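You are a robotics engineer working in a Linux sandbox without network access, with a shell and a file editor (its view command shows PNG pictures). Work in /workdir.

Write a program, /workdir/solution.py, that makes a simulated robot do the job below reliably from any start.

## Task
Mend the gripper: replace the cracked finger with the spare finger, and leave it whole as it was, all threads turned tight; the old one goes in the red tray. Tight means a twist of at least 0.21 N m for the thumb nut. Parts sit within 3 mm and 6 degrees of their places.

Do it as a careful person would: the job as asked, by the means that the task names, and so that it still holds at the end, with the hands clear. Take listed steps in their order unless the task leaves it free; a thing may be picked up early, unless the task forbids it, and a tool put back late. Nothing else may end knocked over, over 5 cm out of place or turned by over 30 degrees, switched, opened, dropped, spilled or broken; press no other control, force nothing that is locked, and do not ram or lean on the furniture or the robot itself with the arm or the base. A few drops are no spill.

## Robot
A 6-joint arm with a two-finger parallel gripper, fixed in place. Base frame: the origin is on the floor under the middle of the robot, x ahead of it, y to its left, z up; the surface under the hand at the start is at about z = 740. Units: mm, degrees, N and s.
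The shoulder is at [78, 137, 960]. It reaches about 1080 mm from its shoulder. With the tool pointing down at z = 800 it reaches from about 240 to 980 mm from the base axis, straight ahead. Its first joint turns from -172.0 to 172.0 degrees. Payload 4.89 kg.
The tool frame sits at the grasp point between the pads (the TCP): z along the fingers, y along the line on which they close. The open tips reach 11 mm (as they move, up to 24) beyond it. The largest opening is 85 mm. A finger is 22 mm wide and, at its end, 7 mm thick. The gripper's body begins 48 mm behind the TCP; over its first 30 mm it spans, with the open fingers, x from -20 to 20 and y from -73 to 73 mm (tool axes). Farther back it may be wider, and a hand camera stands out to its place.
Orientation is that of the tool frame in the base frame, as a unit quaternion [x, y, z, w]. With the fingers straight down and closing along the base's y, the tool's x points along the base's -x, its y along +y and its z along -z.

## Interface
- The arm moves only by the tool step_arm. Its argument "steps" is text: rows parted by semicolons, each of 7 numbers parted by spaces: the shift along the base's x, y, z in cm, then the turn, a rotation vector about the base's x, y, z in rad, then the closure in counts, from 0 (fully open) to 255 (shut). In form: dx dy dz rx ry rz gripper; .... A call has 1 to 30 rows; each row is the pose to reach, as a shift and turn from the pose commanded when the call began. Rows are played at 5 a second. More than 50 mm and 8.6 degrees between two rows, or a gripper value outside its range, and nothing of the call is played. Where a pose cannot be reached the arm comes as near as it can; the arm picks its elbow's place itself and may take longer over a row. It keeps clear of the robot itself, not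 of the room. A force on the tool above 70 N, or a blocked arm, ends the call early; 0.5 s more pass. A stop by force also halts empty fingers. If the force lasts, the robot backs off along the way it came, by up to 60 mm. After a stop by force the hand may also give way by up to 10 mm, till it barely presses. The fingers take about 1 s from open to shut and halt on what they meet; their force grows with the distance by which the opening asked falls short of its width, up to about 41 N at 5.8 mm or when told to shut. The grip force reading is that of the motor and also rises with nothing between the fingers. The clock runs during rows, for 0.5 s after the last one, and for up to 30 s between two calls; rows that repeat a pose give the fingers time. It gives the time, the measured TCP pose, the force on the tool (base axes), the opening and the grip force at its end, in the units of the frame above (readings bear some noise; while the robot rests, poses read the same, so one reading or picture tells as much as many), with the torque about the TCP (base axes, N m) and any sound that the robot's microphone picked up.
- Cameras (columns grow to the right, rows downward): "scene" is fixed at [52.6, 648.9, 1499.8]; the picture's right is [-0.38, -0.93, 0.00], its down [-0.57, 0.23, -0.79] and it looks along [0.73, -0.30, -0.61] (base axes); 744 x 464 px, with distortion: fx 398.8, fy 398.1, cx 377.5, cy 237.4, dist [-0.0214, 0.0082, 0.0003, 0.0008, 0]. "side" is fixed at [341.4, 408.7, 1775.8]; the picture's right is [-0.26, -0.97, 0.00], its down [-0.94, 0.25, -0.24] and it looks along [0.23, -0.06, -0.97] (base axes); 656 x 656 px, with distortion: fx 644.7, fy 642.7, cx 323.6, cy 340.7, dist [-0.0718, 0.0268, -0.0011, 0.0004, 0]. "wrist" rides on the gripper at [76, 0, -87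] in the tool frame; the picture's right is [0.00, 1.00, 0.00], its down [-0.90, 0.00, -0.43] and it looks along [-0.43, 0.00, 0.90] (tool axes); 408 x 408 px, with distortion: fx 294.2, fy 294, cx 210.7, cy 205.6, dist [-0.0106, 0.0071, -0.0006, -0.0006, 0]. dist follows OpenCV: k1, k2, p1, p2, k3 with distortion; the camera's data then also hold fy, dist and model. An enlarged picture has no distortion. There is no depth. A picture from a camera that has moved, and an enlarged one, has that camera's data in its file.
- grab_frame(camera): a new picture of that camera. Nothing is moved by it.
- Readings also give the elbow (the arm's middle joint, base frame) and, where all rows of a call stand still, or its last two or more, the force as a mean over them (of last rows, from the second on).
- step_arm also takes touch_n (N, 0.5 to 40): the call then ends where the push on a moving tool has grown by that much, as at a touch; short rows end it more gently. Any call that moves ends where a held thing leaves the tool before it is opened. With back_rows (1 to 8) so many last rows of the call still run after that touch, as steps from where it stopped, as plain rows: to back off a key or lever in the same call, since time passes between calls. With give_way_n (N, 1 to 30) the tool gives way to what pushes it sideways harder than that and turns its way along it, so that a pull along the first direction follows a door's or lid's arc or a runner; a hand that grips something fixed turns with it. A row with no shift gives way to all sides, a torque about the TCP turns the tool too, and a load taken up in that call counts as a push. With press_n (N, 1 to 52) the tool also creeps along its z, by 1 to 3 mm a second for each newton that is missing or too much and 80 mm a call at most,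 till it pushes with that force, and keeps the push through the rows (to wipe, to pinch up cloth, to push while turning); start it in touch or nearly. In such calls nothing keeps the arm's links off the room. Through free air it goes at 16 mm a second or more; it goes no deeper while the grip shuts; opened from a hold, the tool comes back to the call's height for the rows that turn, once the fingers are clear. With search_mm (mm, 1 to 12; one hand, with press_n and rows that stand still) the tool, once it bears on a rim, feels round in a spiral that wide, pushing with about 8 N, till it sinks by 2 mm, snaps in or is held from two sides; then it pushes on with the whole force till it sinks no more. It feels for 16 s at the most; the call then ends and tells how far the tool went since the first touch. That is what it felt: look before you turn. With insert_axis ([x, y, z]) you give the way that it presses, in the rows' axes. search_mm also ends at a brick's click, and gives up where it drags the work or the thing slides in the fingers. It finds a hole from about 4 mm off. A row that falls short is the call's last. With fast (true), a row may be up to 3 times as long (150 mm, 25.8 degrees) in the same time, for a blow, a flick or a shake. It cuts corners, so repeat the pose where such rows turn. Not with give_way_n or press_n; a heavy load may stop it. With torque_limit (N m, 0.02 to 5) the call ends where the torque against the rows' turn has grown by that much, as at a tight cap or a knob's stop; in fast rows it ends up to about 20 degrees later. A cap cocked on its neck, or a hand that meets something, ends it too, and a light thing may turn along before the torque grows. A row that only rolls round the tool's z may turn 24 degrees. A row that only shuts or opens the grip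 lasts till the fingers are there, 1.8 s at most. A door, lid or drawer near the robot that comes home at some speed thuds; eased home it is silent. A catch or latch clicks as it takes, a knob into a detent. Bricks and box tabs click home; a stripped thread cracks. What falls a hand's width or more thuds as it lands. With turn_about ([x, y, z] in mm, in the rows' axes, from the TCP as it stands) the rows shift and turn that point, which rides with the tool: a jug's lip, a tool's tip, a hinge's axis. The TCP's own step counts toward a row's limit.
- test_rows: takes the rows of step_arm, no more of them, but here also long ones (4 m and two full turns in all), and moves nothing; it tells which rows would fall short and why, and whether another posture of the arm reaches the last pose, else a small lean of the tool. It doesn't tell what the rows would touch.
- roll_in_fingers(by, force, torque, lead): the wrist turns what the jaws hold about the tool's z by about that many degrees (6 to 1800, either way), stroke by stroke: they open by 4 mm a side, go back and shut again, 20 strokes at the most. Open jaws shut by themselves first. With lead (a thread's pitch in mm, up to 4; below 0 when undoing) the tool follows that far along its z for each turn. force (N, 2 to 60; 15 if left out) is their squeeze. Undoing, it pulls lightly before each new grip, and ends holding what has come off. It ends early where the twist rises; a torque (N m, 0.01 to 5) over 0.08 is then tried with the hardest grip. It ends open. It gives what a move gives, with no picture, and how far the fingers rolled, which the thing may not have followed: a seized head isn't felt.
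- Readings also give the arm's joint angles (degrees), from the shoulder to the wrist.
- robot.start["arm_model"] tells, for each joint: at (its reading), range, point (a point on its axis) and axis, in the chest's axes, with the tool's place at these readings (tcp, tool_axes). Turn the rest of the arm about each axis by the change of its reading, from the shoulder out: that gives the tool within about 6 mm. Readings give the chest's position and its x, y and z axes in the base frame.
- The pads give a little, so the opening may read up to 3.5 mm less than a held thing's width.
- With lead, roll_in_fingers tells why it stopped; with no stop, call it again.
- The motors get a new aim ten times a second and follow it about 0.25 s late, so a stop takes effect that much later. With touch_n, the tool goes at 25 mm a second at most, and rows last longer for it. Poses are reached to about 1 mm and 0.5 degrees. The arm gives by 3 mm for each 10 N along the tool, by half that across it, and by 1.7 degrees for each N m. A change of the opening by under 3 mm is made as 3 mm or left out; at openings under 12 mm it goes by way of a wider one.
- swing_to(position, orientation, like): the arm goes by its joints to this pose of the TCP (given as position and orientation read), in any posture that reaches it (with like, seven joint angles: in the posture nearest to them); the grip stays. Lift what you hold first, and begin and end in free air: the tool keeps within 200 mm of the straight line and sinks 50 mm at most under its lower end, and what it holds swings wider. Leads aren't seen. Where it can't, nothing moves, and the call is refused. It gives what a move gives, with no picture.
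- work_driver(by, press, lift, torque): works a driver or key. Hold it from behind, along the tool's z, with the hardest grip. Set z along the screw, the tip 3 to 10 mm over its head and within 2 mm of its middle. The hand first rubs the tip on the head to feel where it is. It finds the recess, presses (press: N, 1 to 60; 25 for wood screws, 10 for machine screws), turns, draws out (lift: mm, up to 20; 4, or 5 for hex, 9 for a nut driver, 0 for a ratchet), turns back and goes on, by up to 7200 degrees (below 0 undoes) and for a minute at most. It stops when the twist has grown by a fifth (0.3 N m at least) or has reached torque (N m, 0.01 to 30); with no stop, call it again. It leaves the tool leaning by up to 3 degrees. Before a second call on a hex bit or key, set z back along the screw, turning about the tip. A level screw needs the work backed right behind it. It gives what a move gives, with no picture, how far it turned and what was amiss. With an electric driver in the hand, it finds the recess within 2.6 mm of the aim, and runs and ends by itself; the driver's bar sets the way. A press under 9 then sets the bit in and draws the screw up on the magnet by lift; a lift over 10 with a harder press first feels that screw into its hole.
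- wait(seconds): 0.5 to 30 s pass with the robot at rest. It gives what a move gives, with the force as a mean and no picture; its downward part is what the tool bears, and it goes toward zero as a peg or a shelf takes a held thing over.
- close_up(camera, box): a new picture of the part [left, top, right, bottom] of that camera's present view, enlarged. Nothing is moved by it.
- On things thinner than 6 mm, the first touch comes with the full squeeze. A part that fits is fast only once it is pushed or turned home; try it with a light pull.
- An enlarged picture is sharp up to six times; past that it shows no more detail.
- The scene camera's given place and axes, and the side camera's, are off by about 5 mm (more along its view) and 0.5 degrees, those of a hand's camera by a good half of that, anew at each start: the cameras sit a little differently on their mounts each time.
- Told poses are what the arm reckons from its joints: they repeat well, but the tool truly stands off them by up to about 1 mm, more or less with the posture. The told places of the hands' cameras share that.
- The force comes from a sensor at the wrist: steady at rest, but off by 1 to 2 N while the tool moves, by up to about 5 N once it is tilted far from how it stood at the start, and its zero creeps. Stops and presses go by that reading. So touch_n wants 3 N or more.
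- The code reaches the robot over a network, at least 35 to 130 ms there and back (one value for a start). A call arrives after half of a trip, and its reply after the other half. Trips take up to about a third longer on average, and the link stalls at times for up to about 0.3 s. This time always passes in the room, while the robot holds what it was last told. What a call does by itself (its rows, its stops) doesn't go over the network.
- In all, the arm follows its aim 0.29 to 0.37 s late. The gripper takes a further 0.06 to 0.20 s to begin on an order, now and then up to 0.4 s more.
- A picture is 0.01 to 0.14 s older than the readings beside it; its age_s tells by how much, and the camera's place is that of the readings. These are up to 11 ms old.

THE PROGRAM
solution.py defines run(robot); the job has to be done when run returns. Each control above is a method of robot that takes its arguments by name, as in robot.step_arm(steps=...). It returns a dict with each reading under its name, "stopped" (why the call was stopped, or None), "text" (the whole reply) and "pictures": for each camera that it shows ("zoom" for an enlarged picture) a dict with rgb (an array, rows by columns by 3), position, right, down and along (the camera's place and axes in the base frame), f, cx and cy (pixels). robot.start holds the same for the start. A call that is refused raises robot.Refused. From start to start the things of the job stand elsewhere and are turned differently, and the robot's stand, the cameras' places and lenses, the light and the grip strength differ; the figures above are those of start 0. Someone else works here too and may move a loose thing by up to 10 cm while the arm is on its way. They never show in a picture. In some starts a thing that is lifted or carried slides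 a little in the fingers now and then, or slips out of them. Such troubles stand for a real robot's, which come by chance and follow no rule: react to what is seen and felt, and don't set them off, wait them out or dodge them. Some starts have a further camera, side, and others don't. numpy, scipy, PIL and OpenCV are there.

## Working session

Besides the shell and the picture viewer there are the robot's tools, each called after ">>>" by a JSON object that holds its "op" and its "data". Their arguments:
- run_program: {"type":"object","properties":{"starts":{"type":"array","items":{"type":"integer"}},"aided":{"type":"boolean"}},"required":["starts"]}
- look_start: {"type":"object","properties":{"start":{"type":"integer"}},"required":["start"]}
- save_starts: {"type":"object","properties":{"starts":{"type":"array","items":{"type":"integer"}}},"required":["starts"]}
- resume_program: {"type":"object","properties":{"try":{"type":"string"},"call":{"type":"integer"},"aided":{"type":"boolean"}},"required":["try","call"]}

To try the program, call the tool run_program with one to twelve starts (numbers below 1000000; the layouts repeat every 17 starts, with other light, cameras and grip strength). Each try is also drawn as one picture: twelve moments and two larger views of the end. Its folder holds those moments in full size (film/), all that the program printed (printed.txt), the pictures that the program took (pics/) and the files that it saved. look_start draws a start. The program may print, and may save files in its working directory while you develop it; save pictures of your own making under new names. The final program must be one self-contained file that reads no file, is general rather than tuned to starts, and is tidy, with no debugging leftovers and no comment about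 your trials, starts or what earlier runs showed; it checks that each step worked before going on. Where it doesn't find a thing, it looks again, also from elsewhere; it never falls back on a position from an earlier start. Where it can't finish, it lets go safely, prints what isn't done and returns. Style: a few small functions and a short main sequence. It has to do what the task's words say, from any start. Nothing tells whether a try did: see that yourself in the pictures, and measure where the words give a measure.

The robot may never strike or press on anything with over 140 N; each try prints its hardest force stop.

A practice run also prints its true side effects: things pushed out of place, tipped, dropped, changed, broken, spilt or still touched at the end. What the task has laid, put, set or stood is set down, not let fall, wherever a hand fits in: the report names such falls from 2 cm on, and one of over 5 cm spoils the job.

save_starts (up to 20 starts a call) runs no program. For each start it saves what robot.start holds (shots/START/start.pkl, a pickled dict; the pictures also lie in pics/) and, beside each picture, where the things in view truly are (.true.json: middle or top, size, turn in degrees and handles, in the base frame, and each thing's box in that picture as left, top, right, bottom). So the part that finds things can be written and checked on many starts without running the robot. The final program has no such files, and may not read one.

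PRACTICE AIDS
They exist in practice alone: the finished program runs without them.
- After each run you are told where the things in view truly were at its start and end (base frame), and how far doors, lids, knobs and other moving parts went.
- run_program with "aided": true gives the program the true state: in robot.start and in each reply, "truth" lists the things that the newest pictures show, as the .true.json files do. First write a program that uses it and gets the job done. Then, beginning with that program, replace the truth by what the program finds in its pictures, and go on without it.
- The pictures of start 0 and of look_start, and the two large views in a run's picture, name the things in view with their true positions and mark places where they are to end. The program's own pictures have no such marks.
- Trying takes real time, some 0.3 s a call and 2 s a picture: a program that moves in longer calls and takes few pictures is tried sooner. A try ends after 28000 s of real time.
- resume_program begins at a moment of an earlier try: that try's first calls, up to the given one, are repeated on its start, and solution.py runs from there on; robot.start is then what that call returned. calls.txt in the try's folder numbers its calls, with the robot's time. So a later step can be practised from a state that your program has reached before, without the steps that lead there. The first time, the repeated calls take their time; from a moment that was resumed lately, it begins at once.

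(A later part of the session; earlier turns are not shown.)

>>> {"op": "run_program", "data": {"starts": [114,115,116,117,118,119,120,121,122,123,124,125]}}

```text
start 114: the program ran to its end; ended at 1023 s after 372 calls; force stops 0; side effects: none; picture: runs/035_start114/film.png
truly, at the start (base frame, mm): blue finger middle [740.0, 480.0, 820.0], turned -90.0 degrees; blue finger middle [740.0, 415.0, 820.0], turned -90.0 degrees; blue finger middle [740.0, 350.0, 820.0], turned -90.0 degrees; spare finger middle [675.0, 125.0, 772.0], turned -52.0 degrees; blue finger middle [740.0, 220.0, 820.0], turned -90.0 degrees; keeper plate middle [740.0, 350.0, 809.0], turned -90.0 degrees; thumb nut middle [740.0, 528.0, 815.0], turned -90.0 degrees; thumb nut middle [740.0, 172.0, 815.0], turned -90.0 degrees; cracked finger middle [740.0, 285.0, 820.0], turned -90.0 degrees; red tray top [663.0, 571.0, 744.0], turned 88.0 degrees; green tray middle [675.0, 125.0, 750.0], turned -52.0 degrees
truly, at the end (base frame, mm): blue finger middle [740.0, 480.0, 820.0], turned -90.0 degrees; blue finger middle [740.0, 415.0, 820.0], turned -90.0 degrees; blue finger middle [740.0, 350.0, 820.0], turned -90.0 degrees; spare finger middle [740.0, 285.0, 820.0], turned -90.0 degrees; blue finger middle [740.0, 220.0, 820.0], turned -90.0 degrees; keeper plate middle [740.0, 350.0, 809.0], turned -90.0 degrees; thumb nut middle [740.0, 528.0, 815.0], turned -87.0 degrees; thumb nut middle [740.0, 172.0, 815.0], turned -87.0 degrees; cracked finger middle [664.0, 571.0, 772.0], turned -92.0 degrees; red tray top [663.0, 571.0, 744.0], turned 88.0 degrees; green tray middle [675.0, 125.0, 750.0], turned -52.0 degrees; leaflet middle [998.0, 336.0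, 873.0], turned -89.0 degrees
The gripper is mended.
calls 372 sim 1022.8 real 1275

start 115: the program ran to its end; ended at 1048 s after 374 calls; force stops 0; side effects: none; picture: runs/035_start115/film.png
truly, at the start (base frame, mm): blue finger middle [380.0, -640.0, 820.0], turned 180.0 degrees; blue finger middle [315.0, -640.0, 820.0], turned 180.0 degrees; blue finger middle [250.0, -640.0, 820.0], turned 180.0 degrees; spare finger middle [48.0, -515.0, 772.0], turned -149.0 degrees; blue finger middle [120.0, -640.0, 820.0], turned 180.0 degrees; keeper plate middle [250.0, -640.0, 809.0], turned 180.0 degrees; thumb nut middle [428.0, -640.0, 815.0], turned -180.0 degrees; thumb nut middle [72.0, -640.0, 815.0], turned -180.0 degrees; cracked finger middle [185.0, -640.0, 820.0], turned 180.0 degrees; red tray top [464.0, -625.0, 744.0], turned 144.0 degrees; green tray middle [48.0, -515.0, 750.0], turned -149.0 degrees
truly, at the end (base frame, mm): blue finger middle [380.0, -640.0, 820.0], turned 180.0 degrees; blue finger middle [315.0, -640.0, 820.0], turned 180.0 degrees; blue finger middle [250.0, -640.0, 820.0], turned 180.0 degrees; spare finger middle [185.0, -640.0, 820.0], turned 180.0 degrees; blue finger middle [120.0, -640.0, 820.0], turned 180.0 degrees; keeper plate middle [250.0, -640.0, 809.0], turned 180.0 degrees; thumb nut middle [428.0, -640.0, 815.0], turned 175.0 degrees; thumb nut middle [72.0, -640.0, 815.0], turned 176.0 degrees; cracked finger middle [484.0, -639.0, 772.0], turned -7.0 degrees; red tray top [464.0, -625.0, 744.0], turned 144.0 degrees; green tray middle [48.0, -515.0, 750.0], turned -149.0 degrees; leaflet middle [225.0, -916.0, 873.0], turned -170.0 degrees
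The gripper is mended.
calls 374 sim 1047.9 real 1267

start 116: the program ran to its end; ended at 1032 s after 376 calls; force stops 0; side effects: none; picture: runs/035_start116/film.png
truly, at the start (base frame, mm): blue finger middle [640.0, 380.0, 820.0], turned -90.0 degrees; blue finger middle [640.0, 315.0, 820.0], turned -90.0 degrees; blue finger middle [640.0, 250.0, 820.0], turned -90.0 degrees; spare finger middle [696.0, -46.0, 772.0], turned -83.0 degrees; blue finger middle [640.0, 120.0, 820.0], turned -90.0 degrees; keeper plate middle [640.0, 250.0, 809.0], turned -90.0 degrees; thumb nut middle [640.0, 428.0, 815.0], turned -90.0 degrees; thumb nut middle [640.0, 72.0, 815.0], turned -90.0 degrees; cracked finger middle [640.0, 185.0, 820.0], turned -90.0 degrees; red tray top [682.0, 509.0, 744.0], turned -20.0 degrees; green tray middle [696.0, -46.0, 750.0], turned -83.0 degrees
truly, at the end (base frame, mm): blue finger middle [640.0, 380.0, 820.0], turned -90.0 degrees; blue finger middle [640.0, 315.0, 820.0], turned -90.0 degrees; blue finger middle [640.0, 250.0, 820.0], turned -90.0 degrees; spare finger middle [640.0, 185.0, 820.0], turned -90.0 degrees; blue finger middle [640.0, 120.0, 820.0], turned -90.0 degrees; keeper plate middle [640.0, 250.0, 809.0], turned -90.0 degrees; thumb nut middle [640.0, 428.0, 815.0], turned -91.0 degrees; thumb nut middle [640.0, 72.0, 815.0], turned -91.0 degrees; cracked finger middle [682.0, 509.0, 772.0], turned -80.0 degrees; red tray top [682.0, 509.0, 744.0], turned -20.0 degrees; green tray middle [696.0, -46.0, 750.0], turned -83.0 degrees; leaflet middle [928.0, 227.0, 873.0], turned -101.0 degrees
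The gripper is mended.
calls 376 sim 1032.2 real 1224

start 117: the program ran to its end; ended at 1118 s after 404 calls; force stops 0; side effects: none; picture: runs/035_start117/film.png
truly, at the start (base frame, mm): blue finger middle [640.0, 430.0, 820.0], turned -90.0 degrees; blue finger middle [640.0, 365.0, 820.0], turned -90.0 degrees; blue finger middle [640.0, 300.0, 820.0], turned -90.0 degrees; spare finger middle [525.0, 65.0, 772.0], turned -88.0 degrees; blue finger middle [640.0, 170.0, 820.0], turned -90.0 degrees; keeper plate middle [640.0, 300.0, 809.0], turned -90.0 degrees; thumb nut middle [640.0, 478.0, 815.0], turned -90.0 degrees; thumb nut middle [640.0, 122.0, 815.0], turned -90.0 degrees; cracked finger middle [640.0, 235.0, 820.0], turned -90.0 degrees; green tray middle [525.0, 65.0, 750.0], turned -88.0 degrees
truly, at the end (base frame, mm): blue finger middle [640.0, 430.0, 820.0], turned -90.0 degrees; blue finger middle [640.0, 365.0, 820.0], turned -90.0 degrees; blue finger middle [640.0, 300.0, 820.0], turned -90.0 degrees; spare finger middle [640.0, 235.0, 820.0], turned -90.0 degrees; blue finger middle [640.0, 170.0, 820.0], turned -90.0 degrees; keeper plate middle [640.0, 300.0, 809.0], turned -90.0 degrees; thumb nut middle [640.0, 478.0, 815.0], turned -95.0 degrees; thumb nut middle [640.0, 122.0, 815.0], turned -87.0 degrees; cracked finger middle [694.0, 497.0, 772.0], turned -178.0 degrees; red tray top [674.0, 495.0, 744.0], turned 31.0 degrees; green tray middle [525.0, 65.0, 750.0], turned -88.0 degrees; leaflet middle [931.0, 297.0, 873.0], turned -87.0 degrees; red tray middle [674.0, 495.0, 750.0], turned 31.0 degrees
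Setback: the left thumb nut could not be gripped.
The gripper is mended.
calls 404 sim 1118.0 real 1357

start 118: the program ran to its end; ended at 39 s after 20 calls; force stops 0; side effects: none; picture: runs/035_start118/film.png
truly, at the start (base frame, mm): blue finger middle [640.0, 430.0, 820.0], turned -90.0 degrees; blue finger middle [640.0, 365.0, 820.0], turned -90.0 degrees; blue finger middle [640.0, 300.0, 820.0], turned -90.0 degrees; spare finger middle [542.0, 35.0, 772.0], turned -116.0 degrees; blue finger middle [640.0, 170.0, 820.0], turned -90.0 degrees; keeper plate middle [640.0, 300.0, 809.0], turned -90.0 degrees; thumb nut middle [640.0, 478.0, 815.0], turned -90.0 degrees; thumb nut middle [640.0, 122.0, 815.0], turned -90.0 degrees; cracked finger middle [640.0, 235.0, 820.0], turned -90.0 degrees; red tray top [714.0, 520.0, 744.0], turned -96.0 degrees; green tray middle [542.0, 35.0, 750.0], turned -116.0 degrees
truly, at the end (base frame, mm): blue finger middle [640.0, 430.0, 820.0], turned -90.0 degrees; blue finger middle [640.0, 365.0, 820.0], turned -90.0 degrees; blue finger middle [640.0, 300.0, 820.0], turned -90.0 degrees; spare finger middle [542.0, 35.0, 772.0], turned -116.0 degrees; blue finger middle [640.0, 170.0, 820.0], turned -90.0 degrees; keeper plate middle [640.0, 300.0, 809.0], turned -90.0 degrees; thumb nut middle [640.0, 478.0, 815.0], turned -90.0 degrees; thumb nut middle [640.0, 122.0, 815.0], turned -90.0 degrees; cracked finger middle [640.0, 235.0, 820.0], turned -90.0 degrees; red tray top [714.0, 520.0, 744.0], turned -96.0 degrees; red tray middle [714.0, 520.0, 750.0], turned -96.0 degrees; leaflet middle [915.0, 269.0, 873.0], turned -85.0 degrees
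Stopped: the thumb nuts could not be measured. Not done: take off the left thumb nut, take off the right thumb nut, take off the keeper plate, discard the cracked finger, put on the spare finger, refit the keeper plate, screw on the left thumb nut, screw on the right thumb nut.
calls 20 sim 38.7 real 46

start 119: the program ran to its end; ended at 40 s after 20 calls; force stops 0; side effects: none; picture: runs/035_start119/film.png
truly, at the start (base frame, mm): blue finger middle [640.0, 480.0, 820.0], turned -90.0 degrees; blue finger middle [640.0, 415.0, 820.0], turned -90.0 degrees; blue finger middle [640.0, 350.0, 820.0], turned -90.0 degrees; spare finger middle [589.0, 42.0, 772.0], turned -125.0 degrees; blue finger middle [640.0, 220.0, 820.0], turned -90.0 degrees; keeper plate middle [640.0, 350.0, 809.0], turned -90.0 degrees; thumb nut middle [640.0, 528.0, 815.0], turned -90.0 degrees; thumb nut middle [640.0, 172.0, 815.0], turned -90.0 degrees; cracked finger middle [640.0, 285.0, 820.0], turned -90.0 degrees; red tray top [636.0, 627.0, 744.0], turned -152.0 degrees; green tray middle [589.0, 42.0, 750.0], turned -125.0 degrees; leaflet middle [831.0, 328.0, 873.0], turned -90.0 degrees
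truly, at the end (base frame, mm): blue finger middle [640.0, 480.0, 820.0], turned -90.0 degrees; blue finger middle [640.0, 415.0, 820.0], turned -90.0 degrees; blue finger middle [640.0, 350.0, 820.0], turned -90.0 degrees; spare finger middle [589.0, 42.0, 772.0], turned -125.0 degrees; blue finger middle [640.0, 220.0, 820.0], turned -90.0 degrees; keeper plate middle [640.0, 350.0, 809.0], turned -90.0 degrees; thumb nut middle [640.0, 528.0, 815.0], turned -90.0 degrees; thumb nut middle [640.0, 172.0, 815.0], turned -90.0 degrees; cracked finger middle [640.0, 285.0, 820.0], turned -90.0 degrees; red tray top [636.0, 627.0, 744.0], turned -152.0 degrees; red tray middle [636.0, 627.0, 750.0], turned -152.0 degrees; leaflet middle [831.0, 328.0, 873.0], turned -90.0 degrees
Stopped: the thumb nuts could not be measured. Not done: take off the left thumb nut, take off the right thumb nut, take off the keeper plate, discard the cracked finger, put on the spare finger, refit the keeper plate, screw on the left thumb nut, screw on the right thumb nut.
calls 20 sim 39.6 real 47

start 120: the program ran to its end; ended at 1011 s after 375 calls; force stops 0; side effects: none; picture: runs/035_start120/film.png
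truly, at the start (base frame, mm): blue finger middle [740.0, 80.0, 820.0], turned -90.0 degrees; blue finger middle [740.0, 15.0, 820.0], turned -90.0 degrees; blue finger middle [740.0, -50.0, 820.0], turned -90.0 degrees; spare finger middle [781.0, -385.0, 772.0], turned -78.0 degrees; blue finger middle [740.0, -180.0, 820.0], turned -90.0 degrees; keeper plate middle [740.0, -50.0, 809.0], turned -90.0 degrees; thumb nut middle [740.0, 128.0, 815.0], turned -90.0 degrees; thumb nut middle [740.0, -228.0, 815.0], turned -90.0 degrees; cracked finger middle [740.0, -115.0, 820.0], turned -90.0 degrees; red tray top [716.0, 159.0, 744.0], turned 146.0 degrees; red tray middle [716.0, 159.0, 750.0], turned 146.0 degrees
truly, at the end (base frame, mm): blue finger middle [740.0, 80.0, 820.0], turned -90.0 degrees; blue finger middle [740.0, 15.0, 820.0], turned -90.0 degrees; blue finger middle [740.0, -50.0, 820.0], turned -90.0 degrees; spare finger middle [740.0, -115.0, 820.0], turned -90.0 degrees; blue finger middle [740.0, -180.0, 820.0], turned -90.0 degrees; keeper plate middle [740.0, -51.0, 809.0], turned -90.0 degrees; thumb nut middle [740.0, 128.0, 815.0], turned -91.0 degrees; thumb nut middle [740.0, -228.0, 815.0], turned -91.0 degrees; cracked finger middle [700.0, 178.0, 772.0], turned -34.0 degrees; red tray top [716.0, 159.0, 744.0], turned 146.0 degrees; green tray middle [781.0, -385.0, 750.0], turned -78.0 degrees; leaflet middle [930.0, -60.0, 873.0], turned -87.0 degrees
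The gripper is mended.
calls 375 sim 1011.0 real 1263

start 121: the program ran to its end; ended at 1030 s after 375 calls; force stops 0; side effects: none; picture: runs/035_start121/film.png
truly, at the start (base frame, mm): blue finger middle [640.0, 430.0, 820.0], turned -90.0 degrees; blue finger middle [640.0, 365.0, 820.0], turned -90.0 degrees; blue finger middle [640.0, 300.0, 820.0], turned -90.0 degrees; spare finger middle [538.0, 41.0, 772.0], turned -111.0 degrees; blue finger middle [640.0, 170.0, 820.0], turned -90.0 degrees; keeper plate middle [640.0, 300.0, 809.0], turned -90.0 degrees; thumb nut middle [640.0, 478.0, 815.0], turned -90.0 degrees; thumb nut middle [640.0, 122.0, 815.0], turned -90.0 degrees; cracked finger middle [640.0, 235.0, 820.0], turned -90.0 degrees; red tray top [672.0, 547.0, 744.0], turned -106.0 degrees; green tray middle [538.0, 41.0, 750.0], turned -111.0 degrees
truly, at the end (base frame, mm): blue finger middle [640.0, 430.0, 820.0], turned -90.0 degrees; blue finger middle [640.0, 365.0, 820.0], turned -90.0 degrees; blue finger middle [640.0, 300.0, 820.0], turned -90.0 degrees; spare finger middle [640.0, 235.0, 820.0], turned -90.0 degrees; blue finger middle [640.0, 170.0, 820.0], turned -90.0 degrees; keeper plate middle [640.0, 301.0, 809.0], turned -90.0 degrees; thumb nut middle [640.0, 478.0, 815.0], turned -91.0 degrees; thumb nut middle [640.0, 122.0, 815.0], turned -91.0 degrees; cracked finger middle [672.0, 547.0, 772.0], turned -76.0 degrees; red tray top [672.0, 547.0, 744.0], turned -105.0 degrees; green tray middle [538.0, 41.0, 750.0], turned -111.0 degrees; leaflet middle [908.0, 313.0, 873.0], turned -80.0 degrees
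The gripper is mended.
calls 375 sim 1030.4 real 1272

start 122: the program ran to its end; ended at 1033 s after 379 calls; force stops 0; side effects: none; picture: runs/035_start122/film.png
truly, at the start (base frame, mm): blue finger middle [640.0, 580.0, 820.0], turned -90.0 degrees; blue finger middle [640.0, 515.0, 820.0], turned -90.0 degrees; blue finger middle [640.0, 450.0, 820.0], turned -90.0 degrees; spare finger middle [569.0, 235.0, 772.0], turned -98.0 degrees; blue finger middle [640.0, 320.0, 820.0], turned -90.0 degrees; keeper plate middle [640.0, 450.0, 809.0], turned -90.0 degrees; thumb nut middle [640.0, 628.0, 815.0], turned -90.0 degrees; thumb nut middle [640.0, 272.0, 815.0], turned -90.0 degrees; cracked finger middle [640.0, 385.0, 820.0], turned -90.0 degrees; red tray top [610.0, 722.0, 744.0], turned 87.0 degrees; green tray middle [569.0, 235.0, 750.0], turned -98.0 degrees
truly, at the end (base frame, mm): blue finger middle [640.0, 580.0, 820.0], turned -90.0 degrees; blue finger middle [640.0, 515.0, 820.0], turned -90.0 degrees; blue finger middle [640.0, 450.0, 820.0], turned -90.0 degrees; spare finger middle [640.0, 385.0, 820.0], turned -90.0 degrees; blue finger middle [640.0, 320.0, 820.0], turned -90.0 degrees; keeper plate middle [640.0, 450.0, 809.0], turned -90.0 degrees; thumb nut middle [640.0, 628.0, 815.0], turned -87.0 degrees; thumb nut middle [640.0, 272.0, 815.0], turned -91.0 degrees; cracked finger middle [610.0, 722.0, 772.0], turned -94.0 degrees; red tray top [610.0, 722.0, 744.0], turned 87.0 degrees; green tray middle [569.0, 235.0, 750.0], turned -98.0 degrees; leaflet middle [857.0, 457.0, 873.0], turned -96.0 degrees
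The gripper is mended.
calls 379 sim 1033.0 real 1241

start 123: the program ran to its end; ended at 997 s after 374 calls; force stops 0; side effects: none; picture: runs/035_start123/film.png
truly, at the start (base frame, mm): blue finger middle [640.0, 480.0, 820.0], turned -90.0 degrees; blue finger middle [640.0, 415.0, 820.0], turned -90.0 degrees; blue finger middle [640.0, 350.0, 820.0], turned -90.0 degrees; spare finger middle [750.0, 72.0, 772.0], turned -123.0 degrees; blue finger middle [640.0, 220.0, 820.0], turned -90.0 degrees; keeper plate middle [640.0, 350.0, 809.0], turned -90.0 degrees; thumb nut middle [640.0, 528.0, 815.0], turned -90.0 degrees; thumb nut middle [640.0, 172.0, 815.0], turned -90.0 degrees; cracked finger middle [640.0, 285.0, 820.0], turned -90.0 degrees; red tray top [545.0, 543.0, 744.0], turned 94.0 degrees
truly, at the end (base frame, mm): blue finger middle [640.0, 480.0, 820.0], turned -90.0 degrees; blue finger middle [640.0, 415.0, 820.0], turned -90.0 degrees; blue finger middle [640.0, 350.0, 820.0], turned -90.0 degrees; spare finger middle [640.0, 285.0, 820.0], turned -90.0 degrees; blue finger middle [640.0, 220.0, 820.0], turned -90.0 degrees; keeper plate middle [640.0, 350.0, 809.0], turned -90.0 degrees; thumb nut middle [640.0, 528.0, 815.0], turned -86.0 degrees; thumb nut middle [640.0, 172.0, 815.0], turned -90.0 degrees; cracked finger middle [545.0, 543.0, 772.0], turned -86.0 degrees; red tray top [545.0, 543.0, 744.0], turned 94.0 degrees; green tray middle [750.0, 72.0, 750.0], turned -123.0 degrees; leaflet middle [866.0, 441.0, 873.0], turned -90.0 degrees
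The gripper is mended.
calls 374 sim 997.1 real 1240

start 124: the program ran to its end; ended at 1296 s after 477 calls; force stops 0; side effects: none; picture: runs/035_start124/film.png
truly, at the start (base frame, mm): blue finger middle [740.0, 530.0, 820.0], turned -90.0 degrees; blue finger middle [740.0, 465.0, 820.0], turned -90.0 degrees; blue finger middle [740.0, 400.0, 820.0], turned -90.0 degrees; spare finger middle [666.0, 113.0, 772.0], turned -85.0 degrees; blue finger middle [740.0, 270.0, 820.0], turned -90.0 degrees; keeper plate middle [740.0, 400.0, 809.0], turned -90.0 degrees; thumb nut middle [740.0, 578.0, 815.0], turned -90.0 degrees; thumb nut middle [740.0, 222.0, 815.0], turned -90.0 degrees; cracked finger middle [740.0, 335.0, 820.0], turned -90.0 degrees; red tray top [765.0, 635.0, 744.0], turned 156.0 degrees
truly, at the end (base frame, mm): blue finger middle [740.0, 530.0, 820.0], turned -90.0 degrees; blue finger middle [740.0, 465.0, 820.0], turned -90.0 degrees; blue finger middle [740.0, 400.0, 820.0], turned -90.0 degrees; spare finger middle [740.0, 335.0, 820.0], turned -90.0 degrees; blue finger middle [740.0, 270.0, 820.0], turned -90.0 degrees; keeper plate middle [740.0, 401.0, 809.0], turned -90.0 degrees; thumb nut middle [740.0, 578.0, 815.0], turned -91.0 degrees; thumb nut middle [740.0, 222.0, 815.0], turned -90.0 degrees; cracked finger middle [760.0, 640.0, 772.0], turned 65.0 degrees; red tray top [765.0, 635.0, 744.0], turned 156.0 degrees; green tray middle [666.0, 113.0, 750.0], turned -85.0 degrees; leaflet middle [1004.0, 413.0, 873.0], turned -81.0 degrees
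Setback: the keeper plate did not get to its place.
Setback: the cracked finger did not get to its place.
Setback: the right thumb nut could not be gripped.
The gripper is mended.
calls 477 sim 1296.2 real 1515

start 125: the program ran to its end; ended at 1019 s after 372 calls; force stops 0; side effects: none; picture: runs/035_start125/film.png
truly, at the start (base frame, mm): blue finger middle [640.0, 530.0, 820.0], turned -90.0 degrees; blue finger middle [640.0, 465.0, 820.0], turned -90.0 degrees; blue finger middle [640.0, 400.0, 820.0], turned -90.0 degrees; spare finger middle [539.0, 232.0, 772.0], turned -111.0 degrees; blue finger middle [640.0, 270.0, 820.0], turned -90.0 degrees; keeper plate middle [640.0, 400.0, 809.0], turned -90.0 degrees; thumb nut middle [640.0, 578.0, 815.0], turned -90.0 degrees; thumb nut middle [640.0, 222.0, 815.0], turned -90.0 degrees; cracked finger middle [640.0, 335.0, 820.0], turned -90.0 degrees; red tray top [663.0, 656.0, 744.0], turned 75.0 degrees; green tray middle [539.0, 232.0, 750.0], turned -111.0 degrees; red tray middle [663.0, 656.0, 750.0], turned 75.0 degrees
truly, at the end (base frame, mm): blue finger middle [640.0, 530.0, 820.0], turned -90.0 degrees; blue finger middle [640.0, 465.0, 820.0], turned -90.0 degrees; blue finger middle [640.0, 400.0, 820.0], turned -90.0 degrees; spare finger middle [640.0, 335.0, 820.0], turned -90.0 degrees; blue finger middle [640.0, 270.0, 820.0], turned -90.0 degrees; keeper plate middle [640.0, 401.0, 809.0], turned -90.0 degrees; thumb nut middle [640.0, 578.0, 815.0], turned -91.0 degrees; thumb nut middle [640.0, 222.0, 815.0], turned -79.0 degrees; cracked finger middle [663.0, 655.0, 772.0], turned -74.0 degrees; red tray top [663.0, 656.0, 744.0], turned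 75.0 degrees; green tray middle [539.0, 232.0, 750.0], turned -111.0 degrees; leaflet middle [879.0, 425.0, 873.0], turned -94.0 degrees
The gripper is mended.
calls 372 sim 1019.0 real 1282
```

```bash
cd /workdir; cut -c1-200 runs/035_start118/log.txt; cut -c1-200 runs/035_start119/log.txt | tail -25; python - <<'EOF'
import cv2,glob,numpy as np
rows=[]
for s in (118,119,120):
    fs=sorted(glob.glob('/workdir/runs/035_start%d/x_*.png'%s))[:8]
    rows.append(np.hstack([cv2.resize(cv2.imread(f),(240,240),interpolation=cv2.INTER_AREA) for f in fs]))
cv2.imwrite('/workdir/v/a.png',np.vstack(rows))
EOF
```

```text
>> find_rail [] real 0
1 t2 find_rail/swing/move r1  [581.40 -76.30 350.40 | yaw 0.00 zx -0.00 zy 0.00] F[0.0, 0.0, -0.4] M[-0.03, 0.01, -0.01] w85.2 g0  
2 swing_to [18.7, 12.4, 0.0, 83.9, 96.2, 90.1, 14.7] None
3 t5 find_rail/swing/move r1  [568.80 312.20 349.90 | yaw 3.90 zx 0.00 zy -0.11] F[0.7, -0.3, -0.7] M[0.06, 0.1, 0.01] w85.2 g0  
4 grab_frame get_ready/find_rail/look
<< find_rail 65
>> calibrate [] real 8
5 grab_frame get_ready/calibrate/look
6 t9 calibrate/travel/move r14  [178.36 0.21 206.10 | yaw 89.89 zx 0.23 zy 0.11] F[0.2, -0.2, -0.2] M[0.01, 0.04, 0.02] w85.2 g0  
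7 close_up get_ready/calibrate/look
8 t14 calibrate/travel/move r16  [175.06 1.81 151.70 | yaw -0.40 zx 0.08 zy -0.08] F[0.3, -0.5, -0.5] M[0.08, 0.06, 0.03] w85.2 g0  
9 close_up get_ready/calibrate/look
10 t18 calibrate/travel/move r20  [175.46 1.71 151.20 | yaw 148.31 zx 0.09 zy 0.31] F[-0.3, -0.6, -1.2] M[0.08, -0.06, 0.02] w85.2 g0  
11 t21 calibrate/travel/move r7  [175.46 1.71 151.20 | yaw 179.60 zx -0.16 zy 0.32] F[0.3, -0.6, -0.6] M[0.07, 0.06, 0.0] w85.2 g0  
12 close_up get_ready/calibrate/look
13 t26 calibrate/travel/move r21  [-184.44 3.71 151.20 | yaw 179.51 zx 0.00 zy 0.16] F[0.0, -0.5, -1.0] M[0.06, 0.02, 0.01] w85.2 g0  
14 close_up get_ready/calibrate/look
15 t31 calibrate/travel/move r20  [-184.54 1.81 151.50 | yaw 31.18 zx -0.00 zy -0.00] F[-0.1, 0.3, -0.9] M[-0.03, -0.01, 0.0] w85.2 g0  
16 t33 calibrate/travel/move r7  [-184.64 1.71 151.40 | yaw -0.16 zx -0.16 zy 0.00] F[0.5, -1.1, -0.5] M[0.13, 0.06, 0.02] w85.2 g0  
17 close_up get_ready/calibrate/look
18 t37 calibrate/travel/move r16  [-184.64 2.91 205.70 | yaw 89.77 zx 0.23 zy -0.12] F[0.1, -0.4, -1.2] M[0.05, 0.01, 0.0] w85.2 g0  
19 close_up get_ready/calibrate/look
!! Stopped: the thumb nuts could not be measured. Not done: take off the left thumb nut, take off the right thumb nut, take off the keeper plate, discard the cracked finger, put on the spare finger, r
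20 t39 run/run/move r2  [-184.24 2.81 250.50 | yaw 89.77 zx 0.34 zy -0.12] F[0.4, -0.4, -0.6] M[0.03, 0.05, 0.0] w85.2 g0  
!! calls 20 sim 38.7 real 46
>> find_rail [] real 0
1 t2 find_rail/swing/move r1  [482.70 262.10 369.10 | yaw 0.00 zx -0.11 zy 0.00] F[0.2, 0.1, -0.1] M[-0.01, 0.03, 0.0] w85.2 g0  
2 swing_to [21.8, 19.4, 0.0, 74.7, 94.1, 90.1, 21.8] None
3 t4 find_rail/swing/move r1  [598.50 358.30 350.00 | yaw 0.00 zx -0.11 zy 0.00] F[-0.2, -0.6, -0.1] M[0.09, -0.04, -0.02] w85.2 g0  
4 grab_frame get_ready/find_rail/look
<< find_rail 65
>> calibrate [] real 9
5 grab_frame get_ready/calibrate/look
6 t10 calibrate/travel/move r14  [176.75 0.11 206.00 | yaw 90.00 zx 0.00 zy -0.11] F[-0.4, 0.0, -0.1] M[0.01, -0.07, 0.01] w85.2 g0  
7 close_up get_ready/calibrate/look
8 t14 calibrate/travel/move r16  [176.55 2.31 151.20 | yaw 0.32 zx 0.00 zy -0.16] F[-0.4, 0.0, 0.4] M[0.0, -0.04, 0.02] w85.2 g0  
9 close_up get_ready/calibrate/look
10 t19 calibrate/travel/move r20  [176.55 3.11 151.10 | yaw 148.67 zx 0.24 zy 0.27] F[0.1, 0.1, -0.1] M[-0.01, -0.02, -0.01] w85.2 g0  
11 t21 calibrate/travel/move r7  [176.45 3.21 151.30 | yaw 179.92 zx 0.16 zy 0.32] F[-0.1, 0.4, 0.1] M[-0.05, -0.04, 0.0] w85.2 g0  
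12 close_up get_ready/calibrate/look
13 t27 calibrate/travel/move r21  [-179.25 2.41 151.00 | yaw 179.92 zx 0.16 zy 0.32] F[-0.7, 0.1, -0.1] M[0.0, -0.09, 0.01] w85.2 g0  
14 close_up get_ready/calibrate/look
15 t32 calibrate/travel/move r20  [-179.65 2.61 151.30 | yaw 31.33 zx -0.01 zy -0.26] F[-0.2, 0.8, 0.0] M[-0.09, -0.01, 0.01] w85.2 g0  
16 t34 calibrate/travel/move r7  [-179.55 2.61 151.00 | yaw 0.32 zx -0.24 zy -0.24] F[-0.4, 0.2, 0.0] M[-0.02, -0.06, 0.01] w85.2 g0  
17 close_up get_ready/calibrate/look
18 t38 calibrate/travel/move r16  [-179.35 3.21 205.60 | yaw 90.00 zx 0.11 zy -0.34] F[-0.3, 0.3, 0.1] M[-0.05, -0.04, 0.01] w85.2 g0  
19 close_up get_ready/calibrate/look
!! Stopped: the thumb nuts could not be measured. Not done: take off the left thumb nut, take off the right thumb nut, take off the keeper plate, discard the cracked finger, put on the spare finger, r
20 t40 run/run/move r2  [-179.25 3.31 249.70 | yaw 90.00 zx 0.11 zy -0.34] F[-0.1, -0.3, -0.4] M[0.04, -0.02, 0.01] w85.2 g0  
!! calls 20 sim 39.6 real 47
```

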